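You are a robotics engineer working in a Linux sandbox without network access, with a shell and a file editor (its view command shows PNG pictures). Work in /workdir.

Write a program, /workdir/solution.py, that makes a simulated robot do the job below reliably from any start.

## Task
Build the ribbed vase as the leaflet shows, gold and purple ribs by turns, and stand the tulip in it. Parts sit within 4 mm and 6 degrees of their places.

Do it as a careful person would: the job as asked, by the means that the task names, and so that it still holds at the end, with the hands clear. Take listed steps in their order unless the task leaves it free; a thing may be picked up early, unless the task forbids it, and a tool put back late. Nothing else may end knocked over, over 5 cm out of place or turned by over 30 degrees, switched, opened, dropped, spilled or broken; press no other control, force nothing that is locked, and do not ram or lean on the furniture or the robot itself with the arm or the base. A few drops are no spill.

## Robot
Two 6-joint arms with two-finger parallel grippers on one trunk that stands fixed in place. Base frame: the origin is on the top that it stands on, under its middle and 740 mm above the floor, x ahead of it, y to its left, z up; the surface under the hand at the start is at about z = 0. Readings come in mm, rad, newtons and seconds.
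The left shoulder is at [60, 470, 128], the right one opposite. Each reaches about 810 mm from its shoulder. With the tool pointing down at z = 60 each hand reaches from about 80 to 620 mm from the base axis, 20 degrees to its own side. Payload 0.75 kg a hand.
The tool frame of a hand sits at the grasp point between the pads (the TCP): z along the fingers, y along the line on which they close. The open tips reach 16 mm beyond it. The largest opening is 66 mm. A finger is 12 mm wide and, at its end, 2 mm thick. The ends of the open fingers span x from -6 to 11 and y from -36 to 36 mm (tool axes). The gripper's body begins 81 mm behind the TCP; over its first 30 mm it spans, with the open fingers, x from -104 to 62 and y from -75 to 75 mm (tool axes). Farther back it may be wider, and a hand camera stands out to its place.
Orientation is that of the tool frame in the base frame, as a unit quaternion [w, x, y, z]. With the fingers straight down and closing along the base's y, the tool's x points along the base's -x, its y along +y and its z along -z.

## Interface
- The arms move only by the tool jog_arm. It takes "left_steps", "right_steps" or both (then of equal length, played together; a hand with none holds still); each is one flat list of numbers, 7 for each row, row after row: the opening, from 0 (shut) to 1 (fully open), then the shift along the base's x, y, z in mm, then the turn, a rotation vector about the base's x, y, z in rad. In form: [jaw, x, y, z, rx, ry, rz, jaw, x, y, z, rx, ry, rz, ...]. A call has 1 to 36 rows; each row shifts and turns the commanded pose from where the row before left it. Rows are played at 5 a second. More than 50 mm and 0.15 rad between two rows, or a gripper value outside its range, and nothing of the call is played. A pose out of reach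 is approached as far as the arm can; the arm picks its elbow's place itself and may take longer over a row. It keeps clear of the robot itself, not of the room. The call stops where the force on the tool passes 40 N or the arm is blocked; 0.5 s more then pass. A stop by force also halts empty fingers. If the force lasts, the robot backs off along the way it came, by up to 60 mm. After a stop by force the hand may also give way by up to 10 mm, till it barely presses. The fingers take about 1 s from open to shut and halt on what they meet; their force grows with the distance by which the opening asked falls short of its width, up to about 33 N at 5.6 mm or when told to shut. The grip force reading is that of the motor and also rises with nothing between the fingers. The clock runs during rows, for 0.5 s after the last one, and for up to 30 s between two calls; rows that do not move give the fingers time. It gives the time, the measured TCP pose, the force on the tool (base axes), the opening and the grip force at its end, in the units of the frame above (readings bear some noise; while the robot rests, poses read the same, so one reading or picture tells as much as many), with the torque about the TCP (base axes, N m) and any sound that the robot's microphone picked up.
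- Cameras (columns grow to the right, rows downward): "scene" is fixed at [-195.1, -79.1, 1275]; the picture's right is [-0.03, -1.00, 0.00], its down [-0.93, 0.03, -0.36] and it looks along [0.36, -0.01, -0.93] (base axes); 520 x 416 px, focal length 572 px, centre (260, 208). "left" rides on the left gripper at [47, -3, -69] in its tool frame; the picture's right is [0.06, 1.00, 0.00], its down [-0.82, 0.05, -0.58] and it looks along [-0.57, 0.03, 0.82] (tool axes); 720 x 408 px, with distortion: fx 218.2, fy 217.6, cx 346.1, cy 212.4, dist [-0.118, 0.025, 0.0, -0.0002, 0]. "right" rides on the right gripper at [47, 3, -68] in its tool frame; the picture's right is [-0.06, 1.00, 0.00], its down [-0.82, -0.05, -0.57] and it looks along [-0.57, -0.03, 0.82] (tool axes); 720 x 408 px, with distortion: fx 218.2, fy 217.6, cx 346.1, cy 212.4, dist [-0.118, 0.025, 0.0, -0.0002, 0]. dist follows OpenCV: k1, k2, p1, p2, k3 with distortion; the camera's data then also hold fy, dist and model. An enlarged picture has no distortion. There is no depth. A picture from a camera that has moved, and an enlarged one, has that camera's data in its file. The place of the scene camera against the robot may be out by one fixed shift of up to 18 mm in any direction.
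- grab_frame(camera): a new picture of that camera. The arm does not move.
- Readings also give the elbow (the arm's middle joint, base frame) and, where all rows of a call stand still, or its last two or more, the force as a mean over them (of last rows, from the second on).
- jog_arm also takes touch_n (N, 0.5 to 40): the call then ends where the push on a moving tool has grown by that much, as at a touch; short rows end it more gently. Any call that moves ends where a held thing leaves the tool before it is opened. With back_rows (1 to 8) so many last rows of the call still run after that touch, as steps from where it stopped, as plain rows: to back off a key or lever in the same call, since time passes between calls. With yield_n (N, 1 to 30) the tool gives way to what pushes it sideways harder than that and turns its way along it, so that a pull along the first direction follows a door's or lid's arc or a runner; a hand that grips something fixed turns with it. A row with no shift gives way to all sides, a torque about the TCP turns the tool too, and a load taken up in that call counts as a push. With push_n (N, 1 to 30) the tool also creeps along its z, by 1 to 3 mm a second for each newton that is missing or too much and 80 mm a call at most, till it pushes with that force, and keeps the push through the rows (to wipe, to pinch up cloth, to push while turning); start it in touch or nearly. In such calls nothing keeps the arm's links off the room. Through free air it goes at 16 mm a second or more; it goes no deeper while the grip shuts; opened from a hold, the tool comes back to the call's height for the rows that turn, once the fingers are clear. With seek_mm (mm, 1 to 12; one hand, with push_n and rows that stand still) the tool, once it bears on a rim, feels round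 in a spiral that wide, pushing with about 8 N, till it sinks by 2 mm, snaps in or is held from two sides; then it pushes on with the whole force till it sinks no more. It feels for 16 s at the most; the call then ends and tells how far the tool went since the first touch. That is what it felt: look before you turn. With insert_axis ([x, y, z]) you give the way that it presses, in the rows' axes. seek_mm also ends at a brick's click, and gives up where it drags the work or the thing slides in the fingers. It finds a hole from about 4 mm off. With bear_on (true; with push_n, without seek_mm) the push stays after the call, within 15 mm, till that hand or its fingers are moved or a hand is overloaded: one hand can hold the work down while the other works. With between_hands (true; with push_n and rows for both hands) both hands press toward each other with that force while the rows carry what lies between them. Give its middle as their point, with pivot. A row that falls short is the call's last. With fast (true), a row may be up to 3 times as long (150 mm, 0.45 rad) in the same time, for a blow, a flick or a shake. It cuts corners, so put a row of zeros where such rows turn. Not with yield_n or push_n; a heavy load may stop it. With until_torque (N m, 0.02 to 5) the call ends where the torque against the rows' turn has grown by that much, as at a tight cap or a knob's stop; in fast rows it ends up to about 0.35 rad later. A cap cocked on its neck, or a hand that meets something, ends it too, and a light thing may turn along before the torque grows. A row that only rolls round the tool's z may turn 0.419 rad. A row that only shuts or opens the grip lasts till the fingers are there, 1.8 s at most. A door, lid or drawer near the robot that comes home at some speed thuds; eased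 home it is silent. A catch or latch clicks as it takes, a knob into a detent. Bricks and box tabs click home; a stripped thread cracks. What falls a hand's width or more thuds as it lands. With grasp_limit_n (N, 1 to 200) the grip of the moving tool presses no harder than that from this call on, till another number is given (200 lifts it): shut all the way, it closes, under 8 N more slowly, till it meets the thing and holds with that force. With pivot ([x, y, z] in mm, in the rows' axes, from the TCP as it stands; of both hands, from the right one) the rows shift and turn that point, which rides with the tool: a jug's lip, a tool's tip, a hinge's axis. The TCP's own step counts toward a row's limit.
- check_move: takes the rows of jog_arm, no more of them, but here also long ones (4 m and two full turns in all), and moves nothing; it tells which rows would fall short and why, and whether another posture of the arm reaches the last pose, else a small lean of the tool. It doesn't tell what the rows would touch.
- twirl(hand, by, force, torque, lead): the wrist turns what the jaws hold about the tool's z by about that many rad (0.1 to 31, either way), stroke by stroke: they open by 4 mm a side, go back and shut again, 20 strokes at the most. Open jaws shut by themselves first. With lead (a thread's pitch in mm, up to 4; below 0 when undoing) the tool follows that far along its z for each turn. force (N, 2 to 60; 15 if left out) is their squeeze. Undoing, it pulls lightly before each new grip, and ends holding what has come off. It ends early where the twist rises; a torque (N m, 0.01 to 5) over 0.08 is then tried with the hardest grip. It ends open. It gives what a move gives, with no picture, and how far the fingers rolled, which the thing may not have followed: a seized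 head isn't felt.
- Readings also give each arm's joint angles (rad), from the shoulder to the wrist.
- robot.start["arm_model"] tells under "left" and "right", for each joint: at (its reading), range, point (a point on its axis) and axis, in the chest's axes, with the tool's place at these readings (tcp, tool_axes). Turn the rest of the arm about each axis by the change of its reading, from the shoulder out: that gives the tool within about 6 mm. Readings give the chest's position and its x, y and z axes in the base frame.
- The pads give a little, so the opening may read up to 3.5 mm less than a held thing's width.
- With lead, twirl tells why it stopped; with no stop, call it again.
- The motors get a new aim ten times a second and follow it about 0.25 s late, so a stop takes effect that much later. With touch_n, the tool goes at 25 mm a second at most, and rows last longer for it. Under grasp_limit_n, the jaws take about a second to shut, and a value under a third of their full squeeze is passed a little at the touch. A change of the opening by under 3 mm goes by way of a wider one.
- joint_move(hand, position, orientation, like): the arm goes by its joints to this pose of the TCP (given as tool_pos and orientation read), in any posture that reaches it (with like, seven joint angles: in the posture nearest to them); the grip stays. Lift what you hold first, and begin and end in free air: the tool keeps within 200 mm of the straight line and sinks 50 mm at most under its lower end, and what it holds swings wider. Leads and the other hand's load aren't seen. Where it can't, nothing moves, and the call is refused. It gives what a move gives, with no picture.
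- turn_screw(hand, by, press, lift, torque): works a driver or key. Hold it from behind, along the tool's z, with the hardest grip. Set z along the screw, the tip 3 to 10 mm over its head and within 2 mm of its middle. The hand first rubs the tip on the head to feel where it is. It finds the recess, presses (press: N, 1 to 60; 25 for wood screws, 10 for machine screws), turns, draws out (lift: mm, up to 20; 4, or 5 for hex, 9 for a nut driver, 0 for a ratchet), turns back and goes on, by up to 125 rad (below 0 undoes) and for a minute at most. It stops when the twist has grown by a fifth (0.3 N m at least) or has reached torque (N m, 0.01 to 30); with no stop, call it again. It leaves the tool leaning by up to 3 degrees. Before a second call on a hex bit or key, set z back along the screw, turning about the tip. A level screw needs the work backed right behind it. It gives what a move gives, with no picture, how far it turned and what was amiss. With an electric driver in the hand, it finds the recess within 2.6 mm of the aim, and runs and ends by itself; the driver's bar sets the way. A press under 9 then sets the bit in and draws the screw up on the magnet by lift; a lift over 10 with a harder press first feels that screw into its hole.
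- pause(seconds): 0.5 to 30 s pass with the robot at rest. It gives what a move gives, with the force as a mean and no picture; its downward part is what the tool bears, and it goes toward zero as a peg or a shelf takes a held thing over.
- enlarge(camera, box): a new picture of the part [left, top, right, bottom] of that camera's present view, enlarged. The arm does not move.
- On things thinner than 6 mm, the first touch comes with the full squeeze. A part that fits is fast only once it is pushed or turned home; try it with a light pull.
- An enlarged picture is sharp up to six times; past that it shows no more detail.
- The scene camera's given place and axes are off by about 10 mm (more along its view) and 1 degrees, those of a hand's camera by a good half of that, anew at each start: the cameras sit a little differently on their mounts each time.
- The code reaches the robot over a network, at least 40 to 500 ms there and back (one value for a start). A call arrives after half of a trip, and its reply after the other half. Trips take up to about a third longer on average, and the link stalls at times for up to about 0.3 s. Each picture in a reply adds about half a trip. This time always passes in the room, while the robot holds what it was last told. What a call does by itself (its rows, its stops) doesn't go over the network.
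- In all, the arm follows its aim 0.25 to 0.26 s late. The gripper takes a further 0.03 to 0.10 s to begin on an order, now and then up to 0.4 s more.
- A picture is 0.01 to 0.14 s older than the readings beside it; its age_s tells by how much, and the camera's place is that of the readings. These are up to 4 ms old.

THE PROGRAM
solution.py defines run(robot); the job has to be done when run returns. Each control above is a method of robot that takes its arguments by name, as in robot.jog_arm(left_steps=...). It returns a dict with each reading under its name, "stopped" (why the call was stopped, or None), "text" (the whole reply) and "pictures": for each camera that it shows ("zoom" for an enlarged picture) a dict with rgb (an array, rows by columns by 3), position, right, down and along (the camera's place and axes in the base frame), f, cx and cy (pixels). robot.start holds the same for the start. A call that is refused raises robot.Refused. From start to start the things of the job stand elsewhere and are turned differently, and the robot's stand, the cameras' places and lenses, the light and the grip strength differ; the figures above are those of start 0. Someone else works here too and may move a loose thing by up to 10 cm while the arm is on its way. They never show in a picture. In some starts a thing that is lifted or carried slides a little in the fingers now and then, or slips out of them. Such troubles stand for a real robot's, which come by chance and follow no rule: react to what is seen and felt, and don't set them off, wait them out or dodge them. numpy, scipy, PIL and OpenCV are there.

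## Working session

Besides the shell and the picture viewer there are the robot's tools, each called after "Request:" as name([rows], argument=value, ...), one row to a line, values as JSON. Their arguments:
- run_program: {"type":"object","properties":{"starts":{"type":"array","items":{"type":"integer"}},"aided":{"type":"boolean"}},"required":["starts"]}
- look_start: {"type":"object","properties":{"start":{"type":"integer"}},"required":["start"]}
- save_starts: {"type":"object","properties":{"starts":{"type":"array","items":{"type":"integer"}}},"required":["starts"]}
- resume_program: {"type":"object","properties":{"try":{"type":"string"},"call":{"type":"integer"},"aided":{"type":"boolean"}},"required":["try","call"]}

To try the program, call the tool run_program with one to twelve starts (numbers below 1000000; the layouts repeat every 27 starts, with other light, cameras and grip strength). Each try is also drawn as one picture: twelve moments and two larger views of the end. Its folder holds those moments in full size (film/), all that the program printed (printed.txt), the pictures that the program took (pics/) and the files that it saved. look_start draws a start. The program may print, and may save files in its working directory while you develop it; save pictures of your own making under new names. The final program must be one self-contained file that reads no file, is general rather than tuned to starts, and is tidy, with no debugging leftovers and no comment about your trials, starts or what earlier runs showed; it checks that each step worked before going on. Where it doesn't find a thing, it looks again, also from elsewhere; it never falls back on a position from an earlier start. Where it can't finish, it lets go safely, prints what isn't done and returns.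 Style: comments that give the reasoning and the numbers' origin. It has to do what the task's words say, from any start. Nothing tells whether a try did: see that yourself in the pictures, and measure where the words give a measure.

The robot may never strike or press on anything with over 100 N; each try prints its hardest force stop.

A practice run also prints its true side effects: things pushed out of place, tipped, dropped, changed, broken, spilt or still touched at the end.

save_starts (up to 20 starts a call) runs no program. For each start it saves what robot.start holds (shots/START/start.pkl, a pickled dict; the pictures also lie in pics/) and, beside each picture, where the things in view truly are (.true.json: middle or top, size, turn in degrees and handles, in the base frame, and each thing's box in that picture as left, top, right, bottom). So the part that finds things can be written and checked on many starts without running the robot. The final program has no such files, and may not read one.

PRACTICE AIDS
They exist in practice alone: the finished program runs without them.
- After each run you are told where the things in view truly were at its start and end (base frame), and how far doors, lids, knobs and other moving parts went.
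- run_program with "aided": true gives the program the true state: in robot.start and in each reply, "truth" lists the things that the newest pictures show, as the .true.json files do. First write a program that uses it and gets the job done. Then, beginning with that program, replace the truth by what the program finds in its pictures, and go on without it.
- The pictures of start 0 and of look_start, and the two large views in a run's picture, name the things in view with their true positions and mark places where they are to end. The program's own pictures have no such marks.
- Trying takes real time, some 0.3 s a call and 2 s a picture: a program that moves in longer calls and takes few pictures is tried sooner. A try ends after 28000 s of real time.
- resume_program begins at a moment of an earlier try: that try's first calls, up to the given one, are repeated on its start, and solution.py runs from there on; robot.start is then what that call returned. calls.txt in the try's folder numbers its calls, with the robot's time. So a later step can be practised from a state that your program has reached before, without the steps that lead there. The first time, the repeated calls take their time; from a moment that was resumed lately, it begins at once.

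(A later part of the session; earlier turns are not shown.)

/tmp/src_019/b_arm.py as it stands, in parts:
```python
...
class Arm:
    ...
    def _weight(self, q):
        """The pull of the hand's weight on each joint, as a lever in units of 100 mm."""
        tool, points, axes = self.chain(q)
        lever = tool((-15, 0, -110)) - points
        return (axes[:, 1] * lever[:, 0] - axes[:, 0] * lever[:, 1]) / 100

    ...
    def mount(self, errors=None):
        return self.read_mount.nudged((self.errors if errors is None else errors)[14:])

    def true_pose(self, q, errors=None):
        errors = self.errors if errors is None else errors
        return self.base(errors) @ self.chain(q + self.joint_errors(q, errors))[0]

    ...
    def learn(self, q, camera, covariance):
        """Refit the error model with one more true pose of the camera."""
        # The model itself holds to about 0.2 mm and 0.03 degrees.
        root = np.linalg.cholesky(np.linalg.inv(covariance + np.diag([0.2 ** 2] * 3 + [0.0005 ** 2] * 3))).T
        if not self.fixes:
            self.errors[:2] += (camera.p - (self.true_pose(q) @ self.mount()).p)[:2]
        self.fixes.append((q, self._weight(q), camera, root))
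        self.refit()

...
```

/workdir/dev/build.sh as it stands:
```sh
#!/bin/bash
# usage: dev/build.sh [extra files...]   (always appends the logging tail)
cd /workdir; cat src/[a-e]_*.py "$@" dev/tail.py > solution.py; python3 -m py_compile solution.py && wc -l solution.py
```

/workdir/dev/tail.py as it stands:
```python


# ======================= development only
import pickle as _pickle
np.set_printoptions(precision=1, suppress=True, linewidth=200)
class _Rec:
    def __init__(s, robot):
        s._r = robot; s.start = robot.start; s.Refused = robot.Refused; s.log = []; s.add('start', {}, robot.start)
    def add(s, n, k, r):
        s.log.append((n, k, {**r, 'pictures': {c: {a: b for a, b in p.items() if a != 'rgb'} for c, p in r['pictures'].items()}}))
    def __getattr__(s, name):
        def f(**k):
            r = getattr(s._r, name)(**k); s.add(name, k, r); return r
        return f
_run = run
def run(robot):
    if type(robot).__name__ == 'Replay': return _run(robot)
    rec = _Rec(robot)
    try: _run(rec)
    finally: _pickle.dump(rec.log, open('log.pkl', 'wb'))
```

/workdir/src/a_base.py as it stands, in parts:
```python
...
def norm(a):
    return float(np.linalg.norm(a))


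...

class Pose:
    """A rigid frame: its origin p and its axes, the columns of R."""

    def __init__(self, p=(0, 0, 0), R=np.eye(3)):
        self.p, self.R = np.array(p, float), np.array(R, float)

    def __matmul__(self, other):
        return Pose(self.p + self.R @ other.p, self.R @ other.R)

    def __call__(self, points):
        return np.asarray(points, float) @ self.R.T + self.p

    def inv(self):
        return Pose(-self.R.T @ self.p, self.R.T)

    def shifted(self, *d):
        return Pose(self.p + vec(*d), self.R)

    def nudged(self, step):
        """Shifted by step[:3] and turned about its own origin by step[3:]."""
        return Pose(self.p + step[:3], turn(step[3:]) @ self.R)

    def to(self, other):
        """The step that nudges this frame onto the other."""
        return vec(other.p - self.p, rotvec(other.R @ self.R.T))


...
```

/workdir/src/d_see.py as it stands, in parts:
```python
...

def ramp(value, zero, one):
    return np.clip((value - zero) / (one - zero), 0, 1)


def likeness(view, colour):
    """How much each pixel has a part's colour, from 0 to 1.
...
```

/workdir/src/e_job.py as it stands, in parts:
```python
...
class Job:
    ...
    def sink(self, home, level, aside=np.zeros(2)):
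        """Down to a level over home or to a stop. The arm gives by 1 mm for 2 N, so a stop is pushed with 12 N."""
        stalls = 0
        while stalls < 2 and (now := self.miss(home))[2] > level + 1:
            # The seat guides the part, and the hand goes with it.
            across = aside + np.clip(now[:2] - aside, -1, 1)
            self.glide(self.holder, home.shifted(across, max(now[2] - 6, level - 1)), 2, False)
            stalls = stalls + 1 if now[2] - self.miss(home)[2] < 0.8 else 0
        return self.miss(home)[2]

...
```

```bash
cd /workdir; python3 - <<'E'
import re
p='src/b_arm.py'; s=open(p).read()
s=s.replace('''        if not self.fixes:
            self.errors[:2] += (camera.p - (self.true_pose(q) @ self.mount()).p)[:2]
        self.fixes.append((q, self._weight(q), camera, root))
''','''        # The first fix tells where the mat lies. Once the model is good to 2 mm, a wider miss
        # means that the mat has slid, as it can under a push, and the older fixes slide along.
        slide = np.linalg.lstsq(root[:, :2], root @ (self.true_pose(q) @ self.mount()).to(camera), rcond=None)[0]
        slide *= ramp(norm(slide), 2, 3) * (len(self.fixes) > 8) if self.fixes else 1
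        self.errors[:2] += slide
        self.fixes = [(a, b, old.shifted(slide, 0), c) for a, b, old, c in self.fixes] + [(q, self._weight(q), camera, root)]
''')
open(p,'w').write(s)
p='src/d_see.py'; s=open(p).read()
r='''def ramp(value, zero, one):
    return np.clip((value - zero) / (one - zero), 0, 1)


'''
s=s.replace(r,''); open(p,'w').write(s)
p='src/a_base.py'; s=open(p).read()
s=s.replace('class Pose:\n',r+'class Pose:\n'); open(p,'w').write(s)
p='src/e_job.py'; s=open(p).read()
s=s.replace('The arm gives by 1 mm for 2 N, so a stop is pushed with 12 N.','The command leads by 6 mm at most, which makes about 10 N.')
open(p,'w').write(s)
E
grep -n "first fix" -B6 -A8 src/b_arm.py; python3 dev/layouts.py
```

```text
158-    # ---- calibration
159-
160-    def learn(self, q, camera, covariance):
161-        """Refit the error model with one more true pose of the camera."""
162-        # The model itself holds to about 0.2 mm and 0.03 degrees.
163-        root = np.linalg.cholesky(np.linalg.inv(covariance + np.diag([0.2 ** 2] * 3 + [0.0005 ** 2] * 3))).T
164:        # The first fix tells where the mat lies. Once the model is good to 2 mm, a wider miss
165-        # means that the mat has slid, as it can under a push, and the older fixes slide along.
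166-        slide = np.linalg.lstsq(root[:, :2], root @ (self.true_pose(q) @ self.mount()).to(camera), rcond=None)[0]
167-        slide *= ramp(norm(slide), 2, 3) * (len(self.fixes) > 8) if self.fixes else 1
168-        self.errors[:2] += slide
169-        self.fixes = [(a, b, old.shifted(slide, 0), c) for a, b, old, c in self.fixes] + [(q, self._weight(q), camera, root)]
170-        self.refit()
171-
172-    def refit(self):
0 [265.0, -100.0] collar ([-1, -307, 15], -161.0, 0) tulip ([103, -34, 18], -50.0, 86) leaf ([295, 0, 133], -90.0)
1 [315.0, -50.0] collar ([116, -259, 15], 87.0, 0) tulip ([63, -164, 19], -179.0, 86) leaf ([279, 83, 133], -91.0)
2 [215.0, -50.0] collar ([-119, -254, 14], -170.0, 15) tulip ([143, -121, 19], -9.0, 86) leaf ([295, 0, 133], -90.0)
3 [215.0, 0.0] collar ([120, 75, 15], 8.0, 0) tulip ([123, -101, 19], 179.0, 86) leaf [None, None]
4 [265.0, -100.0] collar ([-32, -341, 11], -82.0, 9) tulip ([113, -40, 18], -39.0, 86) leaf ([299, 11, 133], -91.0)
5 [215.0, -100.0] collar ([93, -306, 15], 153.0, 0) tulip ([154, -34, 15], 16.0, 89) leaf ([295, 0, 133], -90.0)
6 [265.0, -100.0] collar ([111, -302, 15], 38.0, 0) tulip ([103, -75, 16], 118.0, 88) leaf ([295, 0, 133], -90.0)
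7 [265.0, -100.0] collar ([142, -281, 15], 152.0, 0) tulip ([63, -121, 19], 147.0, 86) leaf ([286, -10, 133], -88.0)
8 [215.0, -50.0] collar ([77, -307, 15], -92.0, 0) tulip ([146, -68, 15], -157.0, 89) leaf ([291, -4, 133], -89.0)
9 [215.0, -100.0] collar ([126, -247, 15], 126.0, 0) tulip ([160, -108, 15], 165.0, 89) leaf ([295, 0, 133], -90.0)
10 [265.0, -100.0] collar ([52, -300, 15], 23.0, 0) tulip ([123, -29, 19], 26.0, 86) leaf ([295, 0, 133], -90.0)
11 [215.0, -50.0] collar ([134, -223, 15], -172.0, 0) tulip ([152, -73, 15], -158.0, 89) leaf ([295, 0, 133], -90.0)
12 [265.0, -100.0] collar ([150, -311, 13], -129.0, 14) tulip ([106, -40, 19], -32.0, 86) leaf ([295, 0, 133], -90.0)
13 [215.0, -50.0] collar ([156, -281, 15], -15.0, 0) tulip ([147, -161, 16], -15.0, 84) leaf ([295, 0, 133], -90.0)
14 [265.0, -100.0] collar ([83, -309, 15], -89.0, 0) tulip ([54, -110, 28], 121.0, 92) leaf ([288, -35, 133], -89.0)
15 [215.0, -50.0] collar ([5, -339, 11], -57.0, 10) tulip ([151, -148, 15], 23.0, 89) leaf ([295, 0, 133], -90.0)
16 [215.0, -100.0] collar ([11, -372, 7], -140.0, 0) tulip ([118, -58, 18], -43.0, 85) leaf ([302, 16, 133], -90.0)
17 [265.0, -100.0] collar ([-56, -329, 13], 95.0, 12) tulip ([142, -30, 19], 7.0, 86) leaf ([290, 19, 133], -89.0)
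18 [315.0, -50.0] collar ([-56, -306, 15], 153.0, 0) tulip ([63, -121, 19], -36.0, 86) leaf ([281, -116, 133], -91.0)
19 [265.0, -100.0] collar ([-125, -147, 13], -118.0, 12) tulip ([108, -39, 18], -53.0, 85) leaf ([295, 0, 133], -90.0)
20 [265.0, -100.0] collar ([86, -292, 15], 70.0, 0) tulip ([135, -102, 19], -174.0, 86) leaf ([295, 0, 133], -90.0)
21 [215.0, -100.0] collar ([38, -126, 15], 176.0, 0) tulip ([155, -73, 19], -176.0, 86) leaf ([295, 0, 133], -90.0)
22 [265.0, -100.0] collar ([-20, -299, 15], -6.0, 0) tulip ([157, -46, 19], -179.0, 86) leaf ([294, 10, 133], -92.0)
23 [215.0, -50.0] collar ([75, -253, 15], -61.0, 0) tulip ([124, -109, 19], 0.0, 86) leaf ([290, 8, 133], -88.0)
24 [215.0, -50.0] collar ([62, -331, 12], -98.0, 12) tulip ([127, -50, 15], 38.0, 89) leaf ([295, 0, 133], -90.0)
25 [215.0, -50.0] collar ([57, -206, 15], 16.0, 0) tulip ([182, -104, 11], 179.0, 86) leaf ([299, 1, 133], -91.0)
26 [265.0, -100.0] collar ([170, -302, 12], 49.0, 12) tulip ([113, -85, 18], -49.0, 85) leaf ([295, 0, 133], -90.0)
```

```bash
cd /workdir; dev/build.sh dev/spy.py
```

```text
1823 solution.py
```

Request:
run_program(starts=[56,59,62,41,43,52], aided=true)

```text
start 56: the program ran to its end; ended at 725 s after 289 calls; force stops 0; side effects: vase rib is still touched; picture: runs/021_start56/film.png
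truly, at the start (base frame, mm): gold vase rib middle [180.0, 85.0, 84.0], turned -180.0 degrees; purple vase rib middle [180.0, -185.0, 84.0], turned -180.0 degrees; gold vase rib middle [190.0, 140.0, 84.0], turned 0.0 degrees; purple vase rib middle [190.0, -240.0, 84.0], turned 0.0 degrees; gold vase rib middle [180.0, 195.0, 84.0], turned -180.0 degrees; purple vase rib middle [180.0, -295.0, 84.0], turned -180.0 degrees; teal vase tube middle [315.0, 100.0, 87.0], turned -90.0 degrees; gold vase collar middle [96.0, -304.0, 14.0], turned -170.0 degrees; red glitter tulip middle [358.0, -171.0, 19.0], turned -9.0 degrees; vase leaflet middle [510.0, -50.0, 133.0], turned -90.0 degrees; teal project board middle [240.0, -50.0, 22.0], turned -90.0 degrees; marble vase foot middle [215.0, -50.0, 19.0], turned -90.0 degrees
truly, at the end (base frame, mm): gold vase rib middle [215.0, -90.0, 88.0], turned -90.0 degrees; purple vase rib middle [216.0, 9.0, 121.0], turned 90.0 degrees; gold vase rib middle [251.0, -29.0, 88.0], turned 30.0 degrees; purple vase rib middle [190.0, -240.0, 84.0], turned 0.0 degrees; gold vase rib middle [180.0, -28.0, 88.0], turned 150.0 degrees; purple vase rib middle [180.0, -295.0, 84.0], turned 180.0 degrees; teal vase tube middle [315.0, 100.0, 87.0], turned -90.0 degrees; gold vase collar middle [96.0, -304.0, 14.0], turned -170.0 degrees; red glitter tulip middle [359.0, -171.0, 19.0], turned -9.0 degrees; marble vase foot middle [215.0, -49.0, 19.0], turned -90.0 degrees; teal project board middle [240.0, -50.0, 22.0], turned -90.0 degrees; vase leaflet middle [510.0, -50.0, 133.0], turned -90.0 degrees
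the gold rib 2 has slid too far in the fingers
the purple rib 1 has slid too far in the fingers
the right arm has no clear way
the right arm has no clear way
the right arm has no clear way
the right arm has no clear way
the right arm has no clear way
the right arm has no clear way
the right arm has no clear way
the right arm has no clear way
the right arm has no clear way
the right arm has no clear way
the right arm has no clear way
not done: the purple rib 1 is not in its place

start 59: the program ran to its end; ended at 1468 s after 498 calls; force stops 0; side effects: none; picture: runs/021_start59/film.png
truly, at the start (base frame, mm): gold vase rib middle [180.0, 35.0, 84.0], turned -180.0 degrees; purple vase rib middle [180.0, -235.0, 84.0], turned -180.0 degrees; gold vase rib middle [190.0, 90.0, 84.0], turned 0.0 degrees; purple vase rib middle [190.0, -290.0, 84.0], turned 0.0 degrees; gold vase rib middle [180.0, 145.0, 84.0], turned -180.0 degrees; purple vase rib middle [180.0, -345.0, 84.0], turned -180.0 degrees; teal vase tube middle [315.0, 50.0, 87.0], turned -90.0 degrees; gold vase collar middle [308.0, -406.0, 15.0], turned 153.0 degrees; red glitter tulip middle [369.0, -134.0, 15.0], turned 16.0 degrees; marble vase foot middle [215.0, -100.0, 19.0], turned -90.0 degrees; teal project board middle [240.0, -100.0, 22.0], turned -90.0 degrees; vase leaflet middle [510.0, -100.0, 133.0], turned -90.0 degrees
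truly, at the end (base frame, mm): gold vase rib middle [216.0, -140.0, 88.0], turned -90.0 degrees; purple vase rib middle [215.0, -57.0, 88.0], turned 91.0 degrees; gold vase rib middle [251.0, -78.0, 88.0], turned 31.0 degrees; purple vase rib middle [251.0, -119.0, 88.0], turned -30.0 degrees; gold vase rib middle [180.0, -78.0, 88.0], turned 151.0 degrees; purple vase rib middle [180.0, -119.0, 88.0], turned -150.0 degrees; teal vase tube middle [216.0, -98.0, 93.0], turned -74.0 degrees; gold vase collar middle [215.0, -98.0, 149.0], turned 137.0 degrees; red glitter tulip middle [214.0, -96.0, 129.0], turned 64.0 degrees; marble vase foot middle [216.0, -98.0, 19.0], turned -90.0 degrees; teal project board middle [240.0, -100.0, 22.0], turned -90.0 degrees

start 62: the program ran to its end; ended at 1328 s after 501 calls; force stops 0; side effects: none; picture: runs/021_start62/film.png
truly, at the start (base frame, mm): gold vase rib middle [180.0, 85.0, 84.0], turned -180.0 degrees; purple vase rib middle [180.0, -185.0, 84.0], turned -180.0 degrees; gold vase rib middle [190.0, 140.0, 84.0], turned 0.0 degrees; purple vase rib middle [190.0, -240.0, 84.0], turned 0.0 degrees; gold vase rib middle [180.0, 195.0, 84.0], turned -180.0 degrees; purple vase rib middle [180.0, -295.0, 84.0], turned -180.0 degrees; teal vase tube middle [315.0, 100.0, 87.0], turned -90.0 degrees; gold vase collar middle [292.0, -357.0, 15.0], turned -92.0 degrees; red glitter tulip middle [361.0, -118.0, 15.0], turned -157.0 degrees; vase leaflet middle [506.0, -54.0, 133.0], turned -89.0 degrees; teal project board middle [240.0, -50.0, 22.0], turned -90.0 degrees; marble vase foot middle [215.0, -50.0, 19.0], turned -90.0 degrees
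truly, at the end (base frame, mm): gold vase rib middle [215.0, -91.0, 88.0], turned -91.0 degrees; purple vase rib middle [217.0, -9.0, 88.0], turned 89.0 degrees; gold vase rib middle [252.0, -30.0, 88.0], turned 29.0 degrees; purple vase rib middle [251.0, -71.0, 88.0], turned -31.0 degrees; gold vase rib middle [181.0, -29.0, 88.0], turned 149.0 degrees; purple vase rib middle [180.0, -70.0, 88.0], turned -151.0 degrees; teal vase tube middle [216.0, -50.0, 93.0], turned 43.0 degrees; gold vase collar middle [216.0, -50.0, 149.0], turned 116.0 degrees; red glitter tulip middle [215.0, -47.0, 129.0], turned 38.0 degrees

start 41: the program ran to its end; ended at 1266 s after 505 calls; force stops 0; side effects: none; picture: runs/021_start41/film.png
truly, at the start (base frame, mm): gold vase rib middle [230.0, 35.0, 84.0], turned -180.0 degrees; purple vase rib middle [230.0, -235.0, 84.0], turned -179.0 degrees; gold vase rib middle [240.0, 90.0, 84.0], turned 0.0 degrees; purple vase rib middle [240.0, -290.0, 84.0], turned 0.0 degrees; gold vase rib middle [230.0, 145.0, 84.0], turned -180.0 degrees; purple vase rib middle [230.0, -345.0, 84.0], turned -180.0 degrees; teal vase tube middle [365.0, 50.0, 87.0], turned -90.0 degrees; gold vase collar middle [348.0, -409.0, 15.0], turned -89.0 degrees; red glitter tulip middle [319.0, -210.0, 28.0], turned 121.0 degrees; marble vase foot middle [265.0, -100.0, 19.0], turned -90.0 degrees; teal project board middle [290.0, -100.0, 22.0], turned -90.0 degrees; vase leaflet middle [553.0, -134.0, 133.0], turned -89.0 degrees
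truly, at the end (base frame, mm): gold vase rib middle [265.0, -140.0, 88.0], turned -90.0 degrees; purple vase rib middle [266.0, -58.0, 88.0], turned 90.0 degrees; gold vase rib middle [301.0, -79.0, 88.0], turned 30.0 degrees; purple vase rib middle [301.0, -120.0, 88.0], turned -31.0 degrees; gold vase rib middle [230.0, -79.0, 88.0], turned 151.0 degrees; purple vase rib middle [230.0, -120.0, 88.0], turned -149.0 degrees; teal vase tube middle [265.0, -99.0, 93.0], turned -89.0 degrees; gold vase collar middle [266.0, -98.0, 149.0], turned -44.0 degrees; red glitter tulip middle [263.0, -97.0, 129.0], turned -102.0 degrees; marble vase foot middle [265.0, -99.0, 19.0], turned -90.0 degrees; teal project board middle [290.0, -100.0, 22.0], turned -90.0 degrees

start 43: the program ran to its end; ended at 1405 s after 534 calls; force stops 0; side effects: none; picture: runs/021_start43/film.png
truly, at the start (base frame, mm): gold vase rib middle [180.0, 35.0, 84.0], turned -180.0 degrees; purple vase rib middle [180.0, -235.0, 84.0], turned -180.0 degrees; gold vase rib middle [190.0, 90.0, 84.0], turned 0.0 degrees; purple vase rib middle [190.0, -290.0, 84.0], turned 0.0 degrees; gold vase rib middle [180.0, 145.0, 84.0], turned -180.0 degrees; purple vase rib middle [180.0, -345.0, 84.0], turned -180.0 degrees; teal vase tube middle [315.0, 50.0, 87.0], turned -90.0 degrees; gold vase collar middle [226.0, -472.0, 7.0], turned -140.0 degrees; red glitter tulip middle [333.0, -158.0, 18.0], turned -43.0 degrees; marble vase foot middle [215.0, -100.0, 19.0], turned -90.0 degrees; teal project board middle [240.0, -100.0, 22.0], turned -90.0 degrees; vase leaflet middle [517.0, -84.0, 133.0], turned -90.0 degrees; blue project board middle [305.0, -100.0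, -210.0], turned -90.0 degrees
truly, at the end (base frame, mm): gold vase rib middle [216.0, -141.0, 88.0], turned -90.0 degrees; purple vase rib middle [216.0, -58.0, 88.0], turned 90.0 degrees; gold vase rib middle [251.0, -79.0, 88.0], turned 30.0 degrees; purple vase rib middle [251.0, -121.0, 88.0], turned -31.0 degrees; gold vase rib middle [180.0, -79.0, 88.0], turned 150.0 degrees; purple vase rib middle [180.0, -120.0, 88.0], turned -150.0 degrees; teal vase tube middle [216.0, -99.0, 93.0], turned 59.0 degrees; gold vase collar middle [216.0, -99.0, 149.0], turned -169.0 degrees; red glitter tulip middle [214.0, -97.0, 129.0], turned -178.0 degrees; marble vase foot middle [216.0, -100.0, 19.0], turned -90.0 degrees; teal project board middle [240.0, -100.0, 22.0], turned -90.0 degrees
a move was cut short: out of reach
a move was cut short: out of reach
a move was cut short: out of reach
a move was cut short: out of reach
a move was cut short: out of reach

start 52: the program ran to its end; ended at 621 s after 208 calls; force stops 0; side effects: none; picture: runs/021_start52/film.png
truly, at the start (base frame, mm): gold vase rib middle [180.0, 85.0, 84.0], turned -180.0 degrees; purple vase rib middle [180.0, -185.0, 84.0], turned -180.0 degrees; gold vase rib middle [190.0, 140.0, 84.0], turned 0.0 degrees; purple vase rib middle [190.0, -240.0, 84.0], turned 0.0 degrees; gold vase rib middle [180.0, 195.0, 84.0], turned -180.0 degrees; purple vase rib middle [180.0, -295.0, 84.0], turned -180.0 degrees; teal vase tube middle [315.0, 100.0, 87.0], turned -90.0 degrees; gold vase collar middle [272.0, -256.0, 15.0], turned 16.0 degrees; red glitter tulip middle [397.0, -154.0, 11.0], turned 179.0 degrees; vase leaflet middle [514.0, -49.0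, 133.0], turned -91.0 degrees; teal project board middle [240.0, -50.0, 22.0], turned -90.0 degrees; marble vase foot middle [215.0, -50.0, 19.0], turned -90.0 degrees
truly, at the end (base frame, mm): gold vase rib middle [215.0, -91.0, 88.0], turned -90.0 degrees; purple vase rib middle [347.0, -8.0, 81.0], turned -120.0 degrees; gold vase rib middle [251.0, -30.0, 88.0], turned 30.0 degrees; purple vase rib middle [190.0, -240.0, 84.0], turned 0.0 degrees; gold vase rib middle [180.0, -30.0, 88.0], turned 150.0 degrees; purple vase rib middle [180.0, -295.0, 84.0], turned -180.0 degrees; teal vase tube middle [315.0, 100.0, 87.0], turned -90.0 degrees; gold vase collar middle [272.0, -256.0, 15.0], turned 16.0 degrees; red glitter tulip middle [397.0, -154.0, 11.0], turned 179.0 degrees
the purple rib 1 has slid too far in the fingers
the right arm has no clear way
the right arm has no clear way
the right arm has no clear way
the right arm has no clear way
the right arm has no clear way
the right arm has no clear way
the right arm has no clear way
the right arm has no clear way
the right arm has no clear way
the right arm has no clear way
the right arm has no clear way
not done: the purple rib 1 is not in its place
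```

```bash
cd /workdir; for s in 56 52; do echo "#### $s"; cut -c1-200 runs/021_start$s/spy.txt | uniq; done
```

```text
#### 56
[35 #18] survey fixes [6, 6] leaflet [204.   0.   0.] est [-120.8 -255.3    8.4] err [-1.8 -1.3 -5.6] tilt 15/15 yaw -1/-170 | est [ 145.8 -122.    17.2] err [ 2.8 -1.  -1.8] tilt 94/86 yaw -7/-9[0.38
== gold rib 1 from call 18
[35 #18] choose gold rib 1 left>270 score -1 at [ 0.  0. 60.] z [ 0.3  0.  -1. ] drop 0
[68 #28] take gap 5.6 [0.93] slip [-0.4  0.   1.8  0.   0.2  0. ]
[121 #43] measure_foot [-0.3  0.2] -0.1 [0.92, 0.82] true [([215.0, -50.0], -90.0), ([240.0, -50.0], -90.0)]
[121 #43] measure_grip est [  0.3 -60.3 121.7] err [-0.7 -0.3 -0.3] tilt 1/0 yaw -90/-90 tip moved [-0.   0.4  0.8] turned [-0.   0.5  0.1] [0.98]
[174 #65] lower True est [  0.7 -42.5  88.5] err [-0.3 -0.5  0.5] tilt 0/0 yaw -90/-90 calls 20
[195 #75] measure gold rib 1 True est [  0.8 -42.6  89.3] err [-0.2 -0.6  1.3] tilt 1/0 yaw -90/-90 [0.84] off [1.9 1.3 0.7]
== gold rib 2 from call 75
[195 #75] choose gold rib 2 left>30 score -1 at [ 0.  0. 60.] z [ 0.  0. -1.] drop 0
[217 #84] take gap 5.7 [0.85] slip [ 0.3  0.   1.4  0.  -0.1  0. ]
[242 #98] measure_foot [ 0.3 -0.6] 0.6 [0.8, 0.84] true [([215.0, -51.0], -89.0), ([240.0, -50.0], -90.0)]
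[242 #98] measure_grip est [ 51.4  31.  125. ] err [0.4 0.  1. ] tilt 1/1 yaw 30/30 tip moved [-0.1 -0.  -0.5] turned [-0.2 -0.5 -0.3] [1.0]
the gold rib 2 has slid too far in the fingers
[252 #99] choose gold rib 2 left>rack 190 score -2 at [ 0.  0. 60.] z [ 0.  0. -1.] drop 0
[274 #107] measure_grip est [-24.5 189.8 115.6] err [0.5 0.8 0.6] tilt 0/0 yaw 0/0 tip moved [ 0.2  0.2 -0.7] turned [-0.1 -0.  -0.1] [0.14, 0.64, 0.09, 0.22]
[306 #120] lower True est [-24.2 188.7  84.9] err [-0.2  0.7  0.9] tilt 0/1 yaw 0/0 calls 12
[336 #131] measure gold rib 2 True est [-24.5 189.9  85. ] err [-0.5  0.9  1. ] tilt 0/0 yaw -1/0 [0.82] off [0.5 1.  0.4]
[336 #131] choose gold rib 2 left>30 score -1 at [ 0.  0. 60.] z [-0.3  0.  -1. ] drop 0
[362 #140] take gap 5.7 [0.92] slip [ 0.6  0.   0.3 -0.   0.1  0. ]
[389 #154] measure_foot [ 0.2 -0.6] 0.6 [0.91, 0.96] true [([215.0, -51.0], -89.0), ([240.0, -50.0], -90.0)]
[389 #154] measure_grip est [ 53.5  30.1 125.2] err [0.5 0.1 0.2] tilt 0/0 yaw 31/31 tip moved [0.3 0.  0.6] turned [-0.2 -0.2 -0.2] [0.98]
[431 #171] lower True est [36.2 19.9 88.4] err [0.2 0.9 0.4] tilt 0/0 yaw 31/31 calls 16
[452 #181] measure gold rib 2 True est [35.5 20.2 89. ] err [-0.5  0.2  1. ] tilt 0/0 yaw 32/31 [0.87] off [0.2 0.8 0.1]
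== gold rib 3 from call 181
[452 #181] choose gold rib 3 left>150 score -0 at [ 0.  0. 60.] z [ 0.  0. -1.] drop 0
[474 #191] take gap 5.8 [0.98] slip [ 0.1  0.  -0.5  0.  -0.1  0. ]
[499 #205] measure_foot [-0.  -0.8] 0.6 [0.98, 0.84] true [([215.0, -51.0], -89.0), ([240.0, -50.0], -90.0)]
[499 #205] measure_grip est [-53.   30.5 123.9] err [-1.   0.5 -0.1] tilt 0/0 yaw 151/151 tip moved [ 1.9  1.  -0.1] turned [ 0.1  0.6 -0.5] [0.98]
[562 #233] lower True est [-36.7  21.8  88.1] err [-0.7  0.8  0.1] tilt 0/0 yaw 151/150 calls 27
[582 #243] measure gold rib 3 True est [-35.7  23.6  89.8] err [0.3 1.6 1.8] tilt 0/0 yaw 155/150 [0.78] off [4.2 1.6 0.2]
[582 #243] choose gold rib 3 right>150 score -0 at [ 0.  0. 60.] z [ 0.  0. -1.] drop 0
[608 #252] take gap 5.8 [0.56] slip [ 0.2  0.   1.  -0.   0.   0. ]
[633 #264] measure gold rib 3 True est [-36.4  22.3  89.3] err [-1.4  0.3  1.3] tilt 0/0 yaw 151/150 [0.88] off [2.9 1.2 0.3]
== purple rib 1 from call 264
[633 #264] choose purple rib 1 right>90 score -13 at [ 6.  0. 80.] z [-0.3  0.  -1. ] drop 0
[660 #272] take gap 5.6 [0.74] slip [ 0.  -0.   0.8  0.  -0.  -0. ]
[718 #288] measure_foot [-0.1  0.7] 0.6 [0.68, 0.3] true [([215.0, -49.0], -90.0), ([240.0, -50.0], -90.0)]
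[718 #288] measure_grip est [  0.4  59.  122.6] err [-0.6  0.   0.6] tilt 1/1 yaw 91/90 tip moved [ 1.1 -0.3 -0.6] turned [-0.2  0.6 -0. ] [1.0]
the purple rib 1 has slid too far in the fingers
[725 #289] choose purple rib 1 right>rack -135 score -6 at [ 6.  0. 80.] z [-0.3  0.  -1. ] drop 0
the right arm has no clear way
[725 #289] choose purple rib 1 right>rack -135 score -12 at [ 6.  0. 80.] z [-0.3  0.  -1. ] drop 0
the right arm has no clear way
[725 #289] choose purple rib 1 right>rack -135 score -18 at [ 6.  0. 80.] z [-0.3  0.  -1. ] drop 0
the right arm has no clear way
[725 #289] choose purple rib 1 right>rack -135 score -24 at [ 6.  0. 80.] z [-0.3  0.  -1. ] drop 0
the right arm has no clear way
[725 #289] choose purple rib 1 right>rack -135 score -30 at [ 6.  0. 80.] z [-0.3  0.  -1. ] drop 0
the right arm has no clear way
[725 #289] choose purple rib 1 right>rack -135 score -36 at [ 6.  0. 80.] z [-0.3  0.  -1. ] drop 0
the right arm has no clear way
[725 #289] choose purple rib 1 right>rack -135 score -42 at [ 6.  0. 80.] z [-0.3  0.  -1. ] drop 0
the right arm has no clear way
[725 #289] choose purple rib 1 right>rack -135 score -48 at [ 6.  0. 80.] z [-0.3  0.  -1. ] drop 0
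the right arm has no clear way
[725 #289] choose purple rib 1 right>rack -135 score -54 at [ 6.  0. 80.] z [-0.3  0.  -1. ] drop 0
the right arm has no clear way
[725 #289] choose purple rib 1 right>rack -135 score -60 at [ 6.  0. 80.] z [-0.3  0.  -1. ] drop 0
the right arm has no clear way
[725 #289] choose purple rib 1 right>rack -135 score -66 at [ 6.  0. 80.] z [-0.3  0.  -1. ] drop 0
the right arm has no clear way
not done: the purple rib 1 is not in its place
#### 52
[38 #18] survey fixes [5, 6] leaflet [209.   0.   0.] est [  58.3 -207.9   13.5] err [ 1.3 -1.9 -1.5] tilt 9/0 yaw 0/16 | est [ 181.6 -111.1   13.4] err [-0.4 -7.1  2.4] tilt 92/86 yaw 2/179[0.38, 0.9
== gold rib 1 from call 18
[38 #18] choose gold rib 1 left>270 score -1 at [ 0.  0. 60.] z [ 0.3  0.  -1. ] drop 0
[74 #28] take gap 5.8 [0.95] slip [-0.2  0.   0.6  0.   0.2  0. ]
[120 #43] measure_foot [-0.3  0.1] -0.0 [0.93, 0.84] true [([215.0, -50.0], -90.0), ([240.0, -50.0], -90.0)]
[120 #43] measure_grip est [ -0.5 -61.2 124.4] err [-0.5 -1.2  0.4] tilt 1/1 yaw -90/-90 tip moved [-0.8  0.5  2.3] turned [-0.1  0.1  0.1] [1.0]
[168 #60] lower True est [ -0.6 -40.   90.5] err [-0.6 -1.   0.5] tilt 1/1 yaw -90/-90 calls 15
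[192 #70] measure gold rib 1 True est [ -0.4 -41.7  88.9] err [-0.4 -1.7  0.9] tilt 1/0 yaw -90/-90 [0.89] off [0.6 0.9 1. ]
== gold rib 2 from call 70
[192 #70] choose gold rib 2 left>30 score -1 at [ 0.  0. 60.] z [ 0.  0. -1.] drop 0
[213 #79] take gap 5.7 [0.78] slip [-0.3 -0.   0.  -0.   0.2  0. ]
[239 #93] measure_foot [-0.2  0.6] -0.0 [0.69, 0.94] true [([215.0, -49.0], -90.0), ([240.0, -50.0], -90.0)]
[239 #93] measure_grip est [ 51.8  29.5 126.1] err [0.8 0.5 0.1] tilt 1/0 yaw 30/30 tip moved [-0.9  1.  -0.8] turned [-0.3 -0.5 -0.2] [1.0]
[288 #112] lower True est [35.8 19.4 92.3] err [0.8 0.4 3.3] tilt 0/1 yaw 30/30 calls 18
[311 #122] measure gold rib 2 True est [35.7 20.7 88.4] err [-0.3  0.7  0.4] tilt 0/0 yaw 30/30 [0.87] off [0.5 0.3 0.3]
== gold rib 3 from call 122
[311 #122] choose gold rib 3 left>150 score -0 at [ 0.  0. 60.] z [ 0.  0. -1.] drop 0
[332 #131] take gap 5.6 [0.78] slip [ 0.2  0.   1.  -0.   0.1  0. ]
[361 #145] measure_foot [-0.4  0.2] -0.2 [0.89, 0.96] true [([215.0, -50.0], -90.0), ([240.0, -50.0], -90.0)]
[361 #145] measure_grip est [-51.6  30.2 124. ] err [-1.6  0.2  1. ] tilt 0/0 yaw 150/150 tip moved [ 0.4 -0.8 -1.6] turned [ 0.1 -0.   0.1] [0.97]
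[408 #162] lower True est [-36.4  19.8  89.1] err [-1.4 -0.2  1.1] tilt 0/0 yaw 150/150 calls 15
[431 #172] measure gold rib 3 True est [-35.2  21.9  89.8] err [-0.2  1.9  1.8] tilt 0/0 yaw 155/150 [0.77] off [1.2 1.7 0.4]
== purple rib 1 from call 172
[431 #172] choose purple rib 1 right>90 score -12 at [ 6.  0. 80.] z [-0.3  0.  -1. ] drop 0
[462 #181] take gap 5.6 [0.87] slip [ 0.3  0.   0.8  0.  -0.3 -0. ]
[550 #198] measure_foot [-0.1 -0.1] -0.2 [0.68, 0.79] true [([215.0, -50.0], -90.0), ([240.0, -50.0], -90.0)]
[550 #198] measure_grip est [  3.   60.6 115.8] err [-0.   0.6 -0.2] tilt 2/2 yaw 90/90 tip moved [5.1 1.6 6.2] turned [-0.   1.7  0.1] [0.99]
the purple rib 1 has slid too far in the fingers
[561 #199] choose purple rib 1 right>rack -135 score -6 at [ 6.  0. 80.] z [-0.3  0.  -1. ] drop 0
the right arm has no clear way
[561 #199] choose purple rib 1 right>rack -135 score -12 at [ 6.  0. 80.] z [-0.3  0.  -1. ] drop 0
the right arm has no clear way
[561 #199] choose purple rib 1 right>rack -135 score -18 at [ 6.  0. 80.] z [-0.3  0.  -1. ] drop 0
the right arm has no clear way
[561 #199] choose purple rib 1 right>rack -135 score -24 at [ 6.  0. 80.] z [-0.3  0.  -1. ] drop 0
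the right arm has no clear way
[561 #199] choose purple rib 1 right>rack -135 score -30 at [ 6.  0. 80.] z [-0.3  0.  -1. ] drop 0
the right arm has no clear way
[561 #199] choose purple rib 1 right>rack -135 score -36 at [ 6.  0. 80.] z [-0.3  0.  -1. ] drop 0
the right arm has no clear way
[561 #199] choose purple rib 1 right>rack -135 score -42 at [ 6.  0. 80.] z [-0.3  0.  -1. ] drop 0
the right arm has no clear way
[561 #199] choose purple rib 1 right>rack -135 score -48 at [ 6.  0. 80.] z [-0.3  0.  -1. ] drop 0
the right arm has no clear way
[561 #199] choose purple rib 1 right>rack -135 score -54 at [ 6.  0. 80.] z [-0.3  0.  -1. ] drop 0
the right arm has no clear way
[561 #199] choose purple rib 1 right>rack -135 score -60 at [ 6.  0. 80.] z [-0.3  0.  -1. ] drop 0
the right arm has no clear way
[561 #199] choose purple rib 1 right>rack -135 score -66 at [ 6.  0. 80.] z [-0.3  0.  -1. ] drop 0
the right arm has no clear way
not done: the purple rib 1 is not in its place
```

```bash
cd /workdir; cat dev/replay.py; for s in 59 62; do echo "#### $s"; cut -c1-190 runs/021_start$s/spy.txt | uniq | grep -v measure_foot; done
```

```text
import pickle, cv2, glob, numpy as np
def load(run):
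    path=sorted(glob.glob(f'/workdir/runs/{run}*/log.pkl'))[-1]
    L=pickle.load(open(path,'rb'))
    files={}
    for f in sorted(glob.glob(path[:-7]+'pics/*.png'),key=lambda f:int(f.split('/')[-1].split('_')[0])): files.setdefault(f.split('_')[-1][:-4],[]).append(f)
    for n,k,r in L:
        for c,p in r['pictures'].items():
            if 'rgb' not in p: p['file']=files[c].pop(0); p['rgb']=cv2.imread(p['file'])[...,::-1].copy()
    return L
class End(BaseException): pass
class Replay:
    replay=True
    class Refused(Exception): pass
    def __init__(s,run): s.L=load(run); s.start=s.L[0][2]; s.i=0
    def __getattr__(s,name):
        def f(**k):
            s.i+=1
            if s.i>=len(s.L) or s.L[s.i][0]!=name: raise End(f'{s.i} {name}')
            return s.L[s.i][2]
        return f
#### 59
[41 #18] survey fixes [6, 5] leaflet [204.   0.   0.] est [  93.  -306.6   14.2] err [-0.  -0.6 -0.8] tilt 6/0 yaw 1/153 | est [154.6 -37.   18.3] err [ 0.6 -3.   3.3] tilt 90/89 yaw 17/16[0
== gold rib 1 from call 18
[41 #18] choose gold rib 1 right>270 score -0 at [ 0.  0. 60.] z [ 0.  0. -1.] drop 0
[82 #29] take gap 5.8 [1.0] slip [-0.6 -0.   1.  -0.   0.3  0. ]
[112 #43] measure_grip est [ -1.9 -57.6 119.8] err [ 0.1 -0.6  0.8] tilt 1/1 yaw -90/-89 tip moved [-1.   1.3  0.6] turned [-0.1  0.3 -0.3] [0.78]
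[152 #56] lower True est [  0.6 -40.4  88.3] err [-0.4 -0.4  0.3] tilt 0/0 yaw -90/-90 calls 12
[182 #67] measure gold rib 1 True est [ -0.2 -41.   88.1] err [-0.2 -0.   0.1] tilt 1/0 yaw -90/-90 [0.97] off [0.3 0.1 0.6]
== gold rib 2 from call 67
[182 #67] choose gold rib 2 left>air score -3 at [-12.   0.  28.] z [ 1.   0.  -0.3] drop 0
[255 #79] take gap 6.1 [0.55] slip [-0.9  0.   1.7  0.  -0.2  0. ]
[295 #90] measure_grip est [ -6.6  89.4 293.7] err [-0.6 -0.6  0.7] tilt 29/30 yaw -91/-90 tip moved [-0.9 -0.3 -4.2] turned [ 0.4 -0.5 -0.3] [0.99]
[333 #104] take gap 5.9 [0.9] slip [ 0.3  0.   0.5  0.  -0.1 -0. ]
[333 #104] choose gold rib 2 right>30 score -4 at [ 0.  0. 70.] z [-0.3  0.  -1. ] drop 0
[358 #116] measure_grip est [ 49.5  30.2 122.9] err [ 0.5 -0.8  0.9] tilt 1/1 yaw 30/30 tip moved [-1.8 -1.  -0.5] turned [ 0.4  0.3 -0.1] [0.98]
[407 #133] lower True est [36.6 22.  88.4] err [ 0.6 -1.   0.4] tilt 0/1 yaw 30/31 calls 16
[430 #143] measure gold rib 2 True est [36.7 22.  89.3] err [0.7 0.  1.3] tilt 1/0 yaw 32/31 [0.91] off [1.5 1.3 0.6]
== gold rib 3 from call 143
[430 #143] choose gold rib 3 left>150 score -1 at [ 0.  0. 60.] z [-0.3  0.  -1. ] drop 0
[461 #152] take gap 5.7 [0.96] slip [ 0.4  0.  -0.7  0.  -0.2 -0. ]
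[493 #166] measure_grip est [-53.9  30.6 122.3] err [-0.9 -0.4  0.3] tilt 0/0 yaw 150/151 tip moved [ 2.   0.4 -0.9] turned [ 0.  -0.1  0.1] [0.98]
[547 #183] lower True est [-36.5  20.5  88.6] err [-1.5  0.5  0.6] tilt 0/1 yaw 150/151 calls 15
[572 #193] measure gold rib 3 True est [-35.   22.8  89.9] err [0.  1.8 1.9] tilt 0/0 yaw 156/150 [0.81] off [1.8 1.8 0.3]
== purple rib 1 from call 193
[572 #193] choose purple rib 1 right>90 score -10 at [ 6.  0. 90.] z [-0.3  0.  -1. ] drop 0
[605 #202] take gap 5.4 [0.97] slip [-0.1 -0.  -0.2  0.  -0.1 -0. ]
[667 #219] measure_grip est [ -1.7  58.7 123.4] err [ 0.3 -0.3  0.4] tilt 0/0 yaw 91/91 tip moved [-1.5 -1.2  0.4] turned [ 0.1 -0.3 -0.2] [0.96]
[708 #232] lower True est [ 0.6 42.7 88.5] err [-0.4 -0.3  0.5] tilt 0/0 yaw 90/91 calls 12
[739 #243] measure purple rib 1 True est [ 0.3 42.3 88.8] err [0.3 0.3 0.8] tilt 0/0 yaw 90/91 [1.0] off [0.9 0.7 0.2]
== purple rib 2 from call 243
[739 #243] choose purple rib 2 right>330 score -2 at [ 0.  0. 60.] z [-0.5  0.  -0.9] drop 0
[760 #251] take gap 6.1 [0.98] slip [-0.3 -0.   0.6 -0.   0.   0. ]
[790 #265] measure_grip est [ 52.8 -30.2 123.3] err [0.8 0.8 0.3] tilt 0/0 yaw -29/-29 tip moved [-0.1  0.  -0.1] turned [-0.1 -0.4 -0. ] [0.83]
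[835 #280] lower True est [ 36.9 -17.8  88.4] err [0.9 0.2 0.4] tilt 1/1 yaw -30/-30 calls 14
[859 #290] measure purple rib 2 True est [ 36.  -18.6  88.7] err [0.  0.4 0.7] tilt 1/0 yaw -29/-30 [0.89] off [1.3 0.5 0.9]
== purple rib 3 from call 290
[859 #290] choose purple rib 3 right>210 score -2 at [ 0.  0. 60.] z [-0.5  0.  -0.9] drop 0
[890 #301] take gap 6.0 [0.98] slip [ 0.1  0.  -0.7  0.  -0.1 -0. ]
[919 #315] measure_grip est [-53.1 -29.5 123.5] err [-1.1 -0.5  0.5] tilt 0/0 yaw -150/-149 tip moved [ 0.5  0.5 -0.8] turned [0.  0.  0.3] [0.94]
[969 #332] lower True est [-34.7 -18.1  88.5] err [-0.7 -1.1 -0.5] tilt 1/2 yaw -150/-149 calls 16
[994 #342] measure purple rib 3 True est [-35.7 -19.4  89.1] err [-0.7 -0.4  1.1] tilt 1/0 yaw -151/-150 [0.88] off [0.5 0.9 1.1]
== tube from call 342
[994 #342] choose tube right>tube score -4 at [  6.1   0.  155.5] z [-0.9  0.  -0.5] drop 8
[1038 #350] take gap 22.8 [0.91] slip [ 0.1 -0.1 -1.6 -0.1 -0.  -0. ]
[1065 #364] measure_grip est [  0.7   0.5 264.6] err [ 0.7 -1.5  1.6] tilt 1/1 yaw 14/-75 tip moved [ 0.8 -0.4  1.5] turned [-1.  1.  0.] [0.93]
[1130 #386] lower True est [  1.    0.8 100.3] err [ 0.  -1.2  0.3] tilt 0/0 yaw 15/-74 calls 21
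[1159 #397] measure tube True est [ 1.6  0.8 92.9] err [ 0.6 -1.2 -0.1] tilt 1/0 yaw 1/-74 [0.82] off [ 1.1 -0.3  0.9]
== collar from call 397
[1174 #403] measure collar True est [  93.6 -307.1   14.9] err [ 0.6 -1.1 -0.1] tilt 0/0 yaw -0/153 [0.95]
[1174 #403] choose collar right>collar score -1 at [ 0.   0.  17.5] z [ 0.  0. -1.] drop 0
[1199 #411] take gap 56.3 [0.87] slip [-0.1  0.4 -0.   0.1  0.  -0. ]
[1230 #421] measure_grip est [ -0.9  -3.3 196.4] err [-0.9 -1.3  0.4] tilt 0/1 yaw -14/137 tip moved [-0.7 -1.4  0.4] turned [-0.2 -0.3 -0.5] [0.94]
[1264 #432] lower True est [ -0.1   1.  149.3] err [-1.1 -1.   0.3] tilt 1/0 yaw -15/137 calls 10
[1290 #442] measure collar True est [ -1.3   1.6 149.2] err [-1.3 -0.4  0.2] tilt 0/0 yaw 1/137 [0.75] off [1.9 0.5 0.1]
== tulip from call 442
[1306 #448] measure tulip True est [155.2 -35.6  15.2] err [ 1.2 -1.6  0.2] tilt 89/89 yaw 17/16 [0.77]
[1306 #448] choose tulip right>tulip score -5 at [  8.   0. 164.] z [-1.  0. -0.] drop 8
[1329 #456] take gap 6.8 [0.82] slip [ 0.   1.2 -0.4 -0.   0.   0. ]
[1370 #467] measure_grip est [  1.3  -2.5 296.6] err [-0.7 -0.5  1.6] tilt 1/1 yaw 90/63 tip moved [ 0.4  1.1 -0.5] turned [-0.4  0.1 -0.4] [0.98]
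[1426 #486] lower True est [  1.3   1.2 135.6] err [-0.7  0.2  1.6] tilt 0/0 yaw 90/64 calls 18
[1459 #497] measure tulip True est [ -2.3   3.5 129.8] err [-1.3 -0.5  0.8] tilt 3/3 yaw 1/64 [0.83] off [4.  0.6 2.6]
#### 62
[38 #18] survey fixes [6, 5] leaflet [201.   0.   0.] est [  76.8 -307.5   14.4] err [-0.2 -0.5 -0.6] tilt 3/0 yaw 0/-92 | est [147.9 -68.7  18.2] err [ 1.9 -0.7  3.2] tilt 91/89 yaw 23/-157
== gold rib 1 from call 18
[38 #18] choose gold rib 1 left>270 score -1 at [ 0.  0. 60.] z [ 0.3  0.  -1. ] drop 0
[72 #27] take gap 5.8 [0.85] slip [0.3 0.  0.6 0.  0.2 0. ]
[119 #42] measure_grip est [  0.3 -61.1 125. ] err [-0.7 -1.1  1. ] tilt 1/1 yaw -90/-90 tip moved [0.4 1.2 0.4] turned [-0.1  0.4  0.2] [0.83]
[163 #59] lower True est [  0.7 -39.8  94.7] err [ 0.7 -0.8  0.7] tilt 0/1 yaw -90/-90 calls 16
[186 #69] measure gold rib 1 True est [  0.1 -41.5  88.9] err [ 0.1 -1.5  0.9] tilt 1/0 yaw -90/-90 [0.75] off [0.6 0.8 1.1]
== gold rib 2 from call 69
[186 #69] choose gold rib 2 left>30 score -1 at [ 0.  0. 60.] z [ 0.  0. -1.] drop 0
[210 #78] take gap 5.8 [0.91] slip [ 0.   0.   1.5  0.  -0.1  0. ]
[237 #92] measure_grip est [ 52.8  30.6 125.2] err [0.8 0.6 0.2] tilt 1/1 yaw 30/30 tip moved [ 0.4  0.4 -0.1] turned [-0.2 -0.5 -0.3] [1.0]
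[282 #109] lower True est [37.2 19.5 88.3] err [1.2 0.5 0.3] tilt 0/1 yaw 30/30 calls 16
[306 #119] measure gold rib 2 True est [36.3 19.1 88.5] err [0.3 0.1 0.5] tilt 0/0 yaw 29/29 [0.83] off [2.4 0.4 0.3]
== gold rib 3 from call 119
[306 #119] choose gold rib 3 left>150 score -0 at [ 0.  0. 60.] z [ 0.  0. -1.] drop 0
[330 #129] take gap 5.7 [1.0] slip [-0.4 -0.   0.7 -0.   0.1  0. ]
[358 #143] measure_grip est [-52.4  30.2 126.8] err [-1.4  0.2  0.8] tilt 0/0 yaw 150/150 tip moved [ 0.4  0.1 -1.2] turned [ 0.  -0.   0.2] [0.99]
[409 #161] lower True est [-35.7  19.5  89.1] err [-0.7  0.5  1.1] tilt 0/0 yaw 149/149 calls 16
[432 #171] measure gold rib 3 True est [-34.6  21.4  89.8] err [0.4 1.4 1.8] tilt 0/0 yaw 154/149 [0.78] off [1.1 1.7 0.4]
== purple rib 1 from call 171
[432 #171] choose purple rib 1 right>air score -9 at [-14.   0. 102.] z [ 0.8  0.  -0.6] drop 0
[475 #182] take gap 6.1 [0.99] slip [-0.2  0.   0.1  0.   0.1  0. ]
[509 #193] measure_grip est [ 53.7  52.2 266.6] err [-0.3  0.2  1.6] tilt 5/5 yaw 89/89 tip moved [-1.6  0.2  1. ] turned [-0.   0.3  0.2] [0.94]
[539 #205] take gap 5.7 [0.85] slip [ 0.2 -0.   1.3 -0.   0.1  0. ]
[539 #205] choose purple rib 1 left>90 score -5 at [ 6.  0. 60.] z [-0.7  0.  -0.7] drop 0
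[566 #218] measure_grip est [  0.7  57.2 121. ] err [-0.3  1.2  1. ] tilt 1/1 yaw 89/89 tip moved [ 0.7  0.7 -0.1] turned [-0.   0.6  0.3] [0.97]
[609 #234] lower True est [ 2.1 38.9 89.3] err [0.1 0.9 0.3] tilt 1/2 yaw 89/89 calls 15
[639 #245] measure purple rib 1 True est [ 1.  40.5 88.9] err [-0.   0.5  0.9] tilt 0/0 yaw 89/89 [1.0] off [0.4 0.7 0.2]
== purple rib 2 from call 245
[639 #245] choose purple rib 2 right>330 score -2 at [ 0.  0. 60.] z [-0.5  0.  -0.9] drop 0
[668 #255] take gap 6.1 [0.78] slip [-0.2  0.   0.2  0.  -0.1  0. ]
[699 #269] measure_grip est [ 52.7 -31.3 122.5] err [ 0.7 -0.3  0.5] tilt 1/0 yaw -31/-31 tip moved [ 0.4  1.5 -0.5] turned [-0.1  0.4 -0.2] [0.95]
[739 #284] lower True est [ 36.2 -20.8  88.5] err [0.2 0.2 0.5] tilt 0/1 yaw -31/-31 calls 14
[762 #294] measure purple rib 2 True est [ 35.6 -21.5  88.8] err [-0.4  0.5  0.8] tilt 1/0 yaw -30/-31 [0.88] off [1.5 0.6 1.1]
== purple rib 3 from call 294
[762 #294] choose purple rib 3 right>210 score -2 at [ 0.  0. 60.] z [-0.5  0.  -0.9] drop 0
[786 #303] take gap 6.1 [0.73] slip [ 0.2 -0.   0.6  0.  -0.  -0. ]
[814 #317] measure_grip est [-49.9 -28.6 122.1] err [-0.9 -0.6  0.1] tilt 1/0 yaw -151/-151 tip moved [ 0.2  0.8 -0.5] turned [-0.1  0.3  0.2] [0.94]
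[848 #329] lower True est [-35.1 -19.6  88.3] err [-0.1 -0.6  0.3] tilt 1/1 yaw -151/-151 calls 11
[872 #339] measure purple rib 3 True est [-35.8 -20.   88.9] err [-0.8  0.   0.9] tilt 1/0 yaw -152/-151 [0.89] off [1.4 0.8 0.7]
== tube from call 339
[872 #339] choose tube right>tube score -4 at [  6.1   0.  155.5] z [-0.9  0.  -0.5] drop 8
[915 #350] take gap 22.2 [0.92] slip [-0.1 -0.   1.5  0.  -0.2  0. ]
[956 #365] measure_grip est [  5.3  -1.3 259.9] err [-0.7 -0.3  0.9] tilt 1/1 yaw 135/44 tip moved [0.5 0.4 3.5] turned [ 0.6  0.6 -0.4] [0.93]
[1012 #385] lower True est [  1.1  -0.5 100.2] err [-0.9 -0.5  0.2] tilt 0/1 yaw 134/43 calls 18
[1040 #396] measure tube True est [ 1.2 -0.7 93.4] err [ 0.2 -0.7  0.4] tilt 1/0 yaw -1/43 [0.9] off [0.3 0.2 1.2]
== collar from call 396
[1056 #402] measure collar True est [  77.4 -308.1   14.6] err [ 0.4 -1.1 -0.4] tilt 0/0 yaw 1/-92 [0.96]
[1056 #402] choose collar right>collar score -0 at [ 0.   0.  17.5] z [ 0.  0. -1.] drop 0
[1082 #411] take gap 58.0 [0.97] slip [ 0.4 -0.7 -1.  -0.1 -0.   0. ]
[1115 #422] measure_grip est [ -2.1   2.1 197.8] err [-1.1 -0.9  0.8] tilt 1/1 yaw -151/115 tip moved [0.4 0.6 0.4] turned [-0.5  0.1 -0.4] [0.95]
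[1147 #434] lower True est [  0.4  -0.  148.9] err [-0.6 -1.  -0.1] tilt 1/0 yaw -151/115 calls 11
[1171 #444] measure collar True est [ -0.3   0.4 149.3] err [-1.3 -0.6  0.3] tilt 0/0 yaw -1/115 [0.77] off [1.6 0.6 0.3]
== tulip from call 444
[1183 #450] measure tulip True est [147.8 -68.8  15.3] err [ 1.8 -0.8  0.3] tilt 89/89 yaw 24/-157 [0.8]
[1183 #450] choose tulip right>tulip score -6 at [ 10.5   0.  164. ] z [-1.  0. -0.] drop 8
[1206 #458] take gap 6.8 [0.95] slip [-0.  -0.1 -0.6  0.1 -0.   0. ]
[1239 #469] measure_grip est [  1.7  -0.3 295.7] err [-0.3 -1.3  2.7] tilt 1/1 yaw -120/39 tip moved [1.2 0.8 0.9] turned [ 0.6 -0.  -0.5] [0.96]
[1292 #489] lower True est [  1.1  -0.9 137.9] err [-0.9 -0.9  1.9] tilt 0/0 yaw -121/38 calls 19
[1321 #500] measure tulip True est [ -0.2   2.9 130.3] err [-0.2 -0.1  1.3] tilt 3/2 yaw -3/38 [0.79] off [3.8 1.1 3.2]
```

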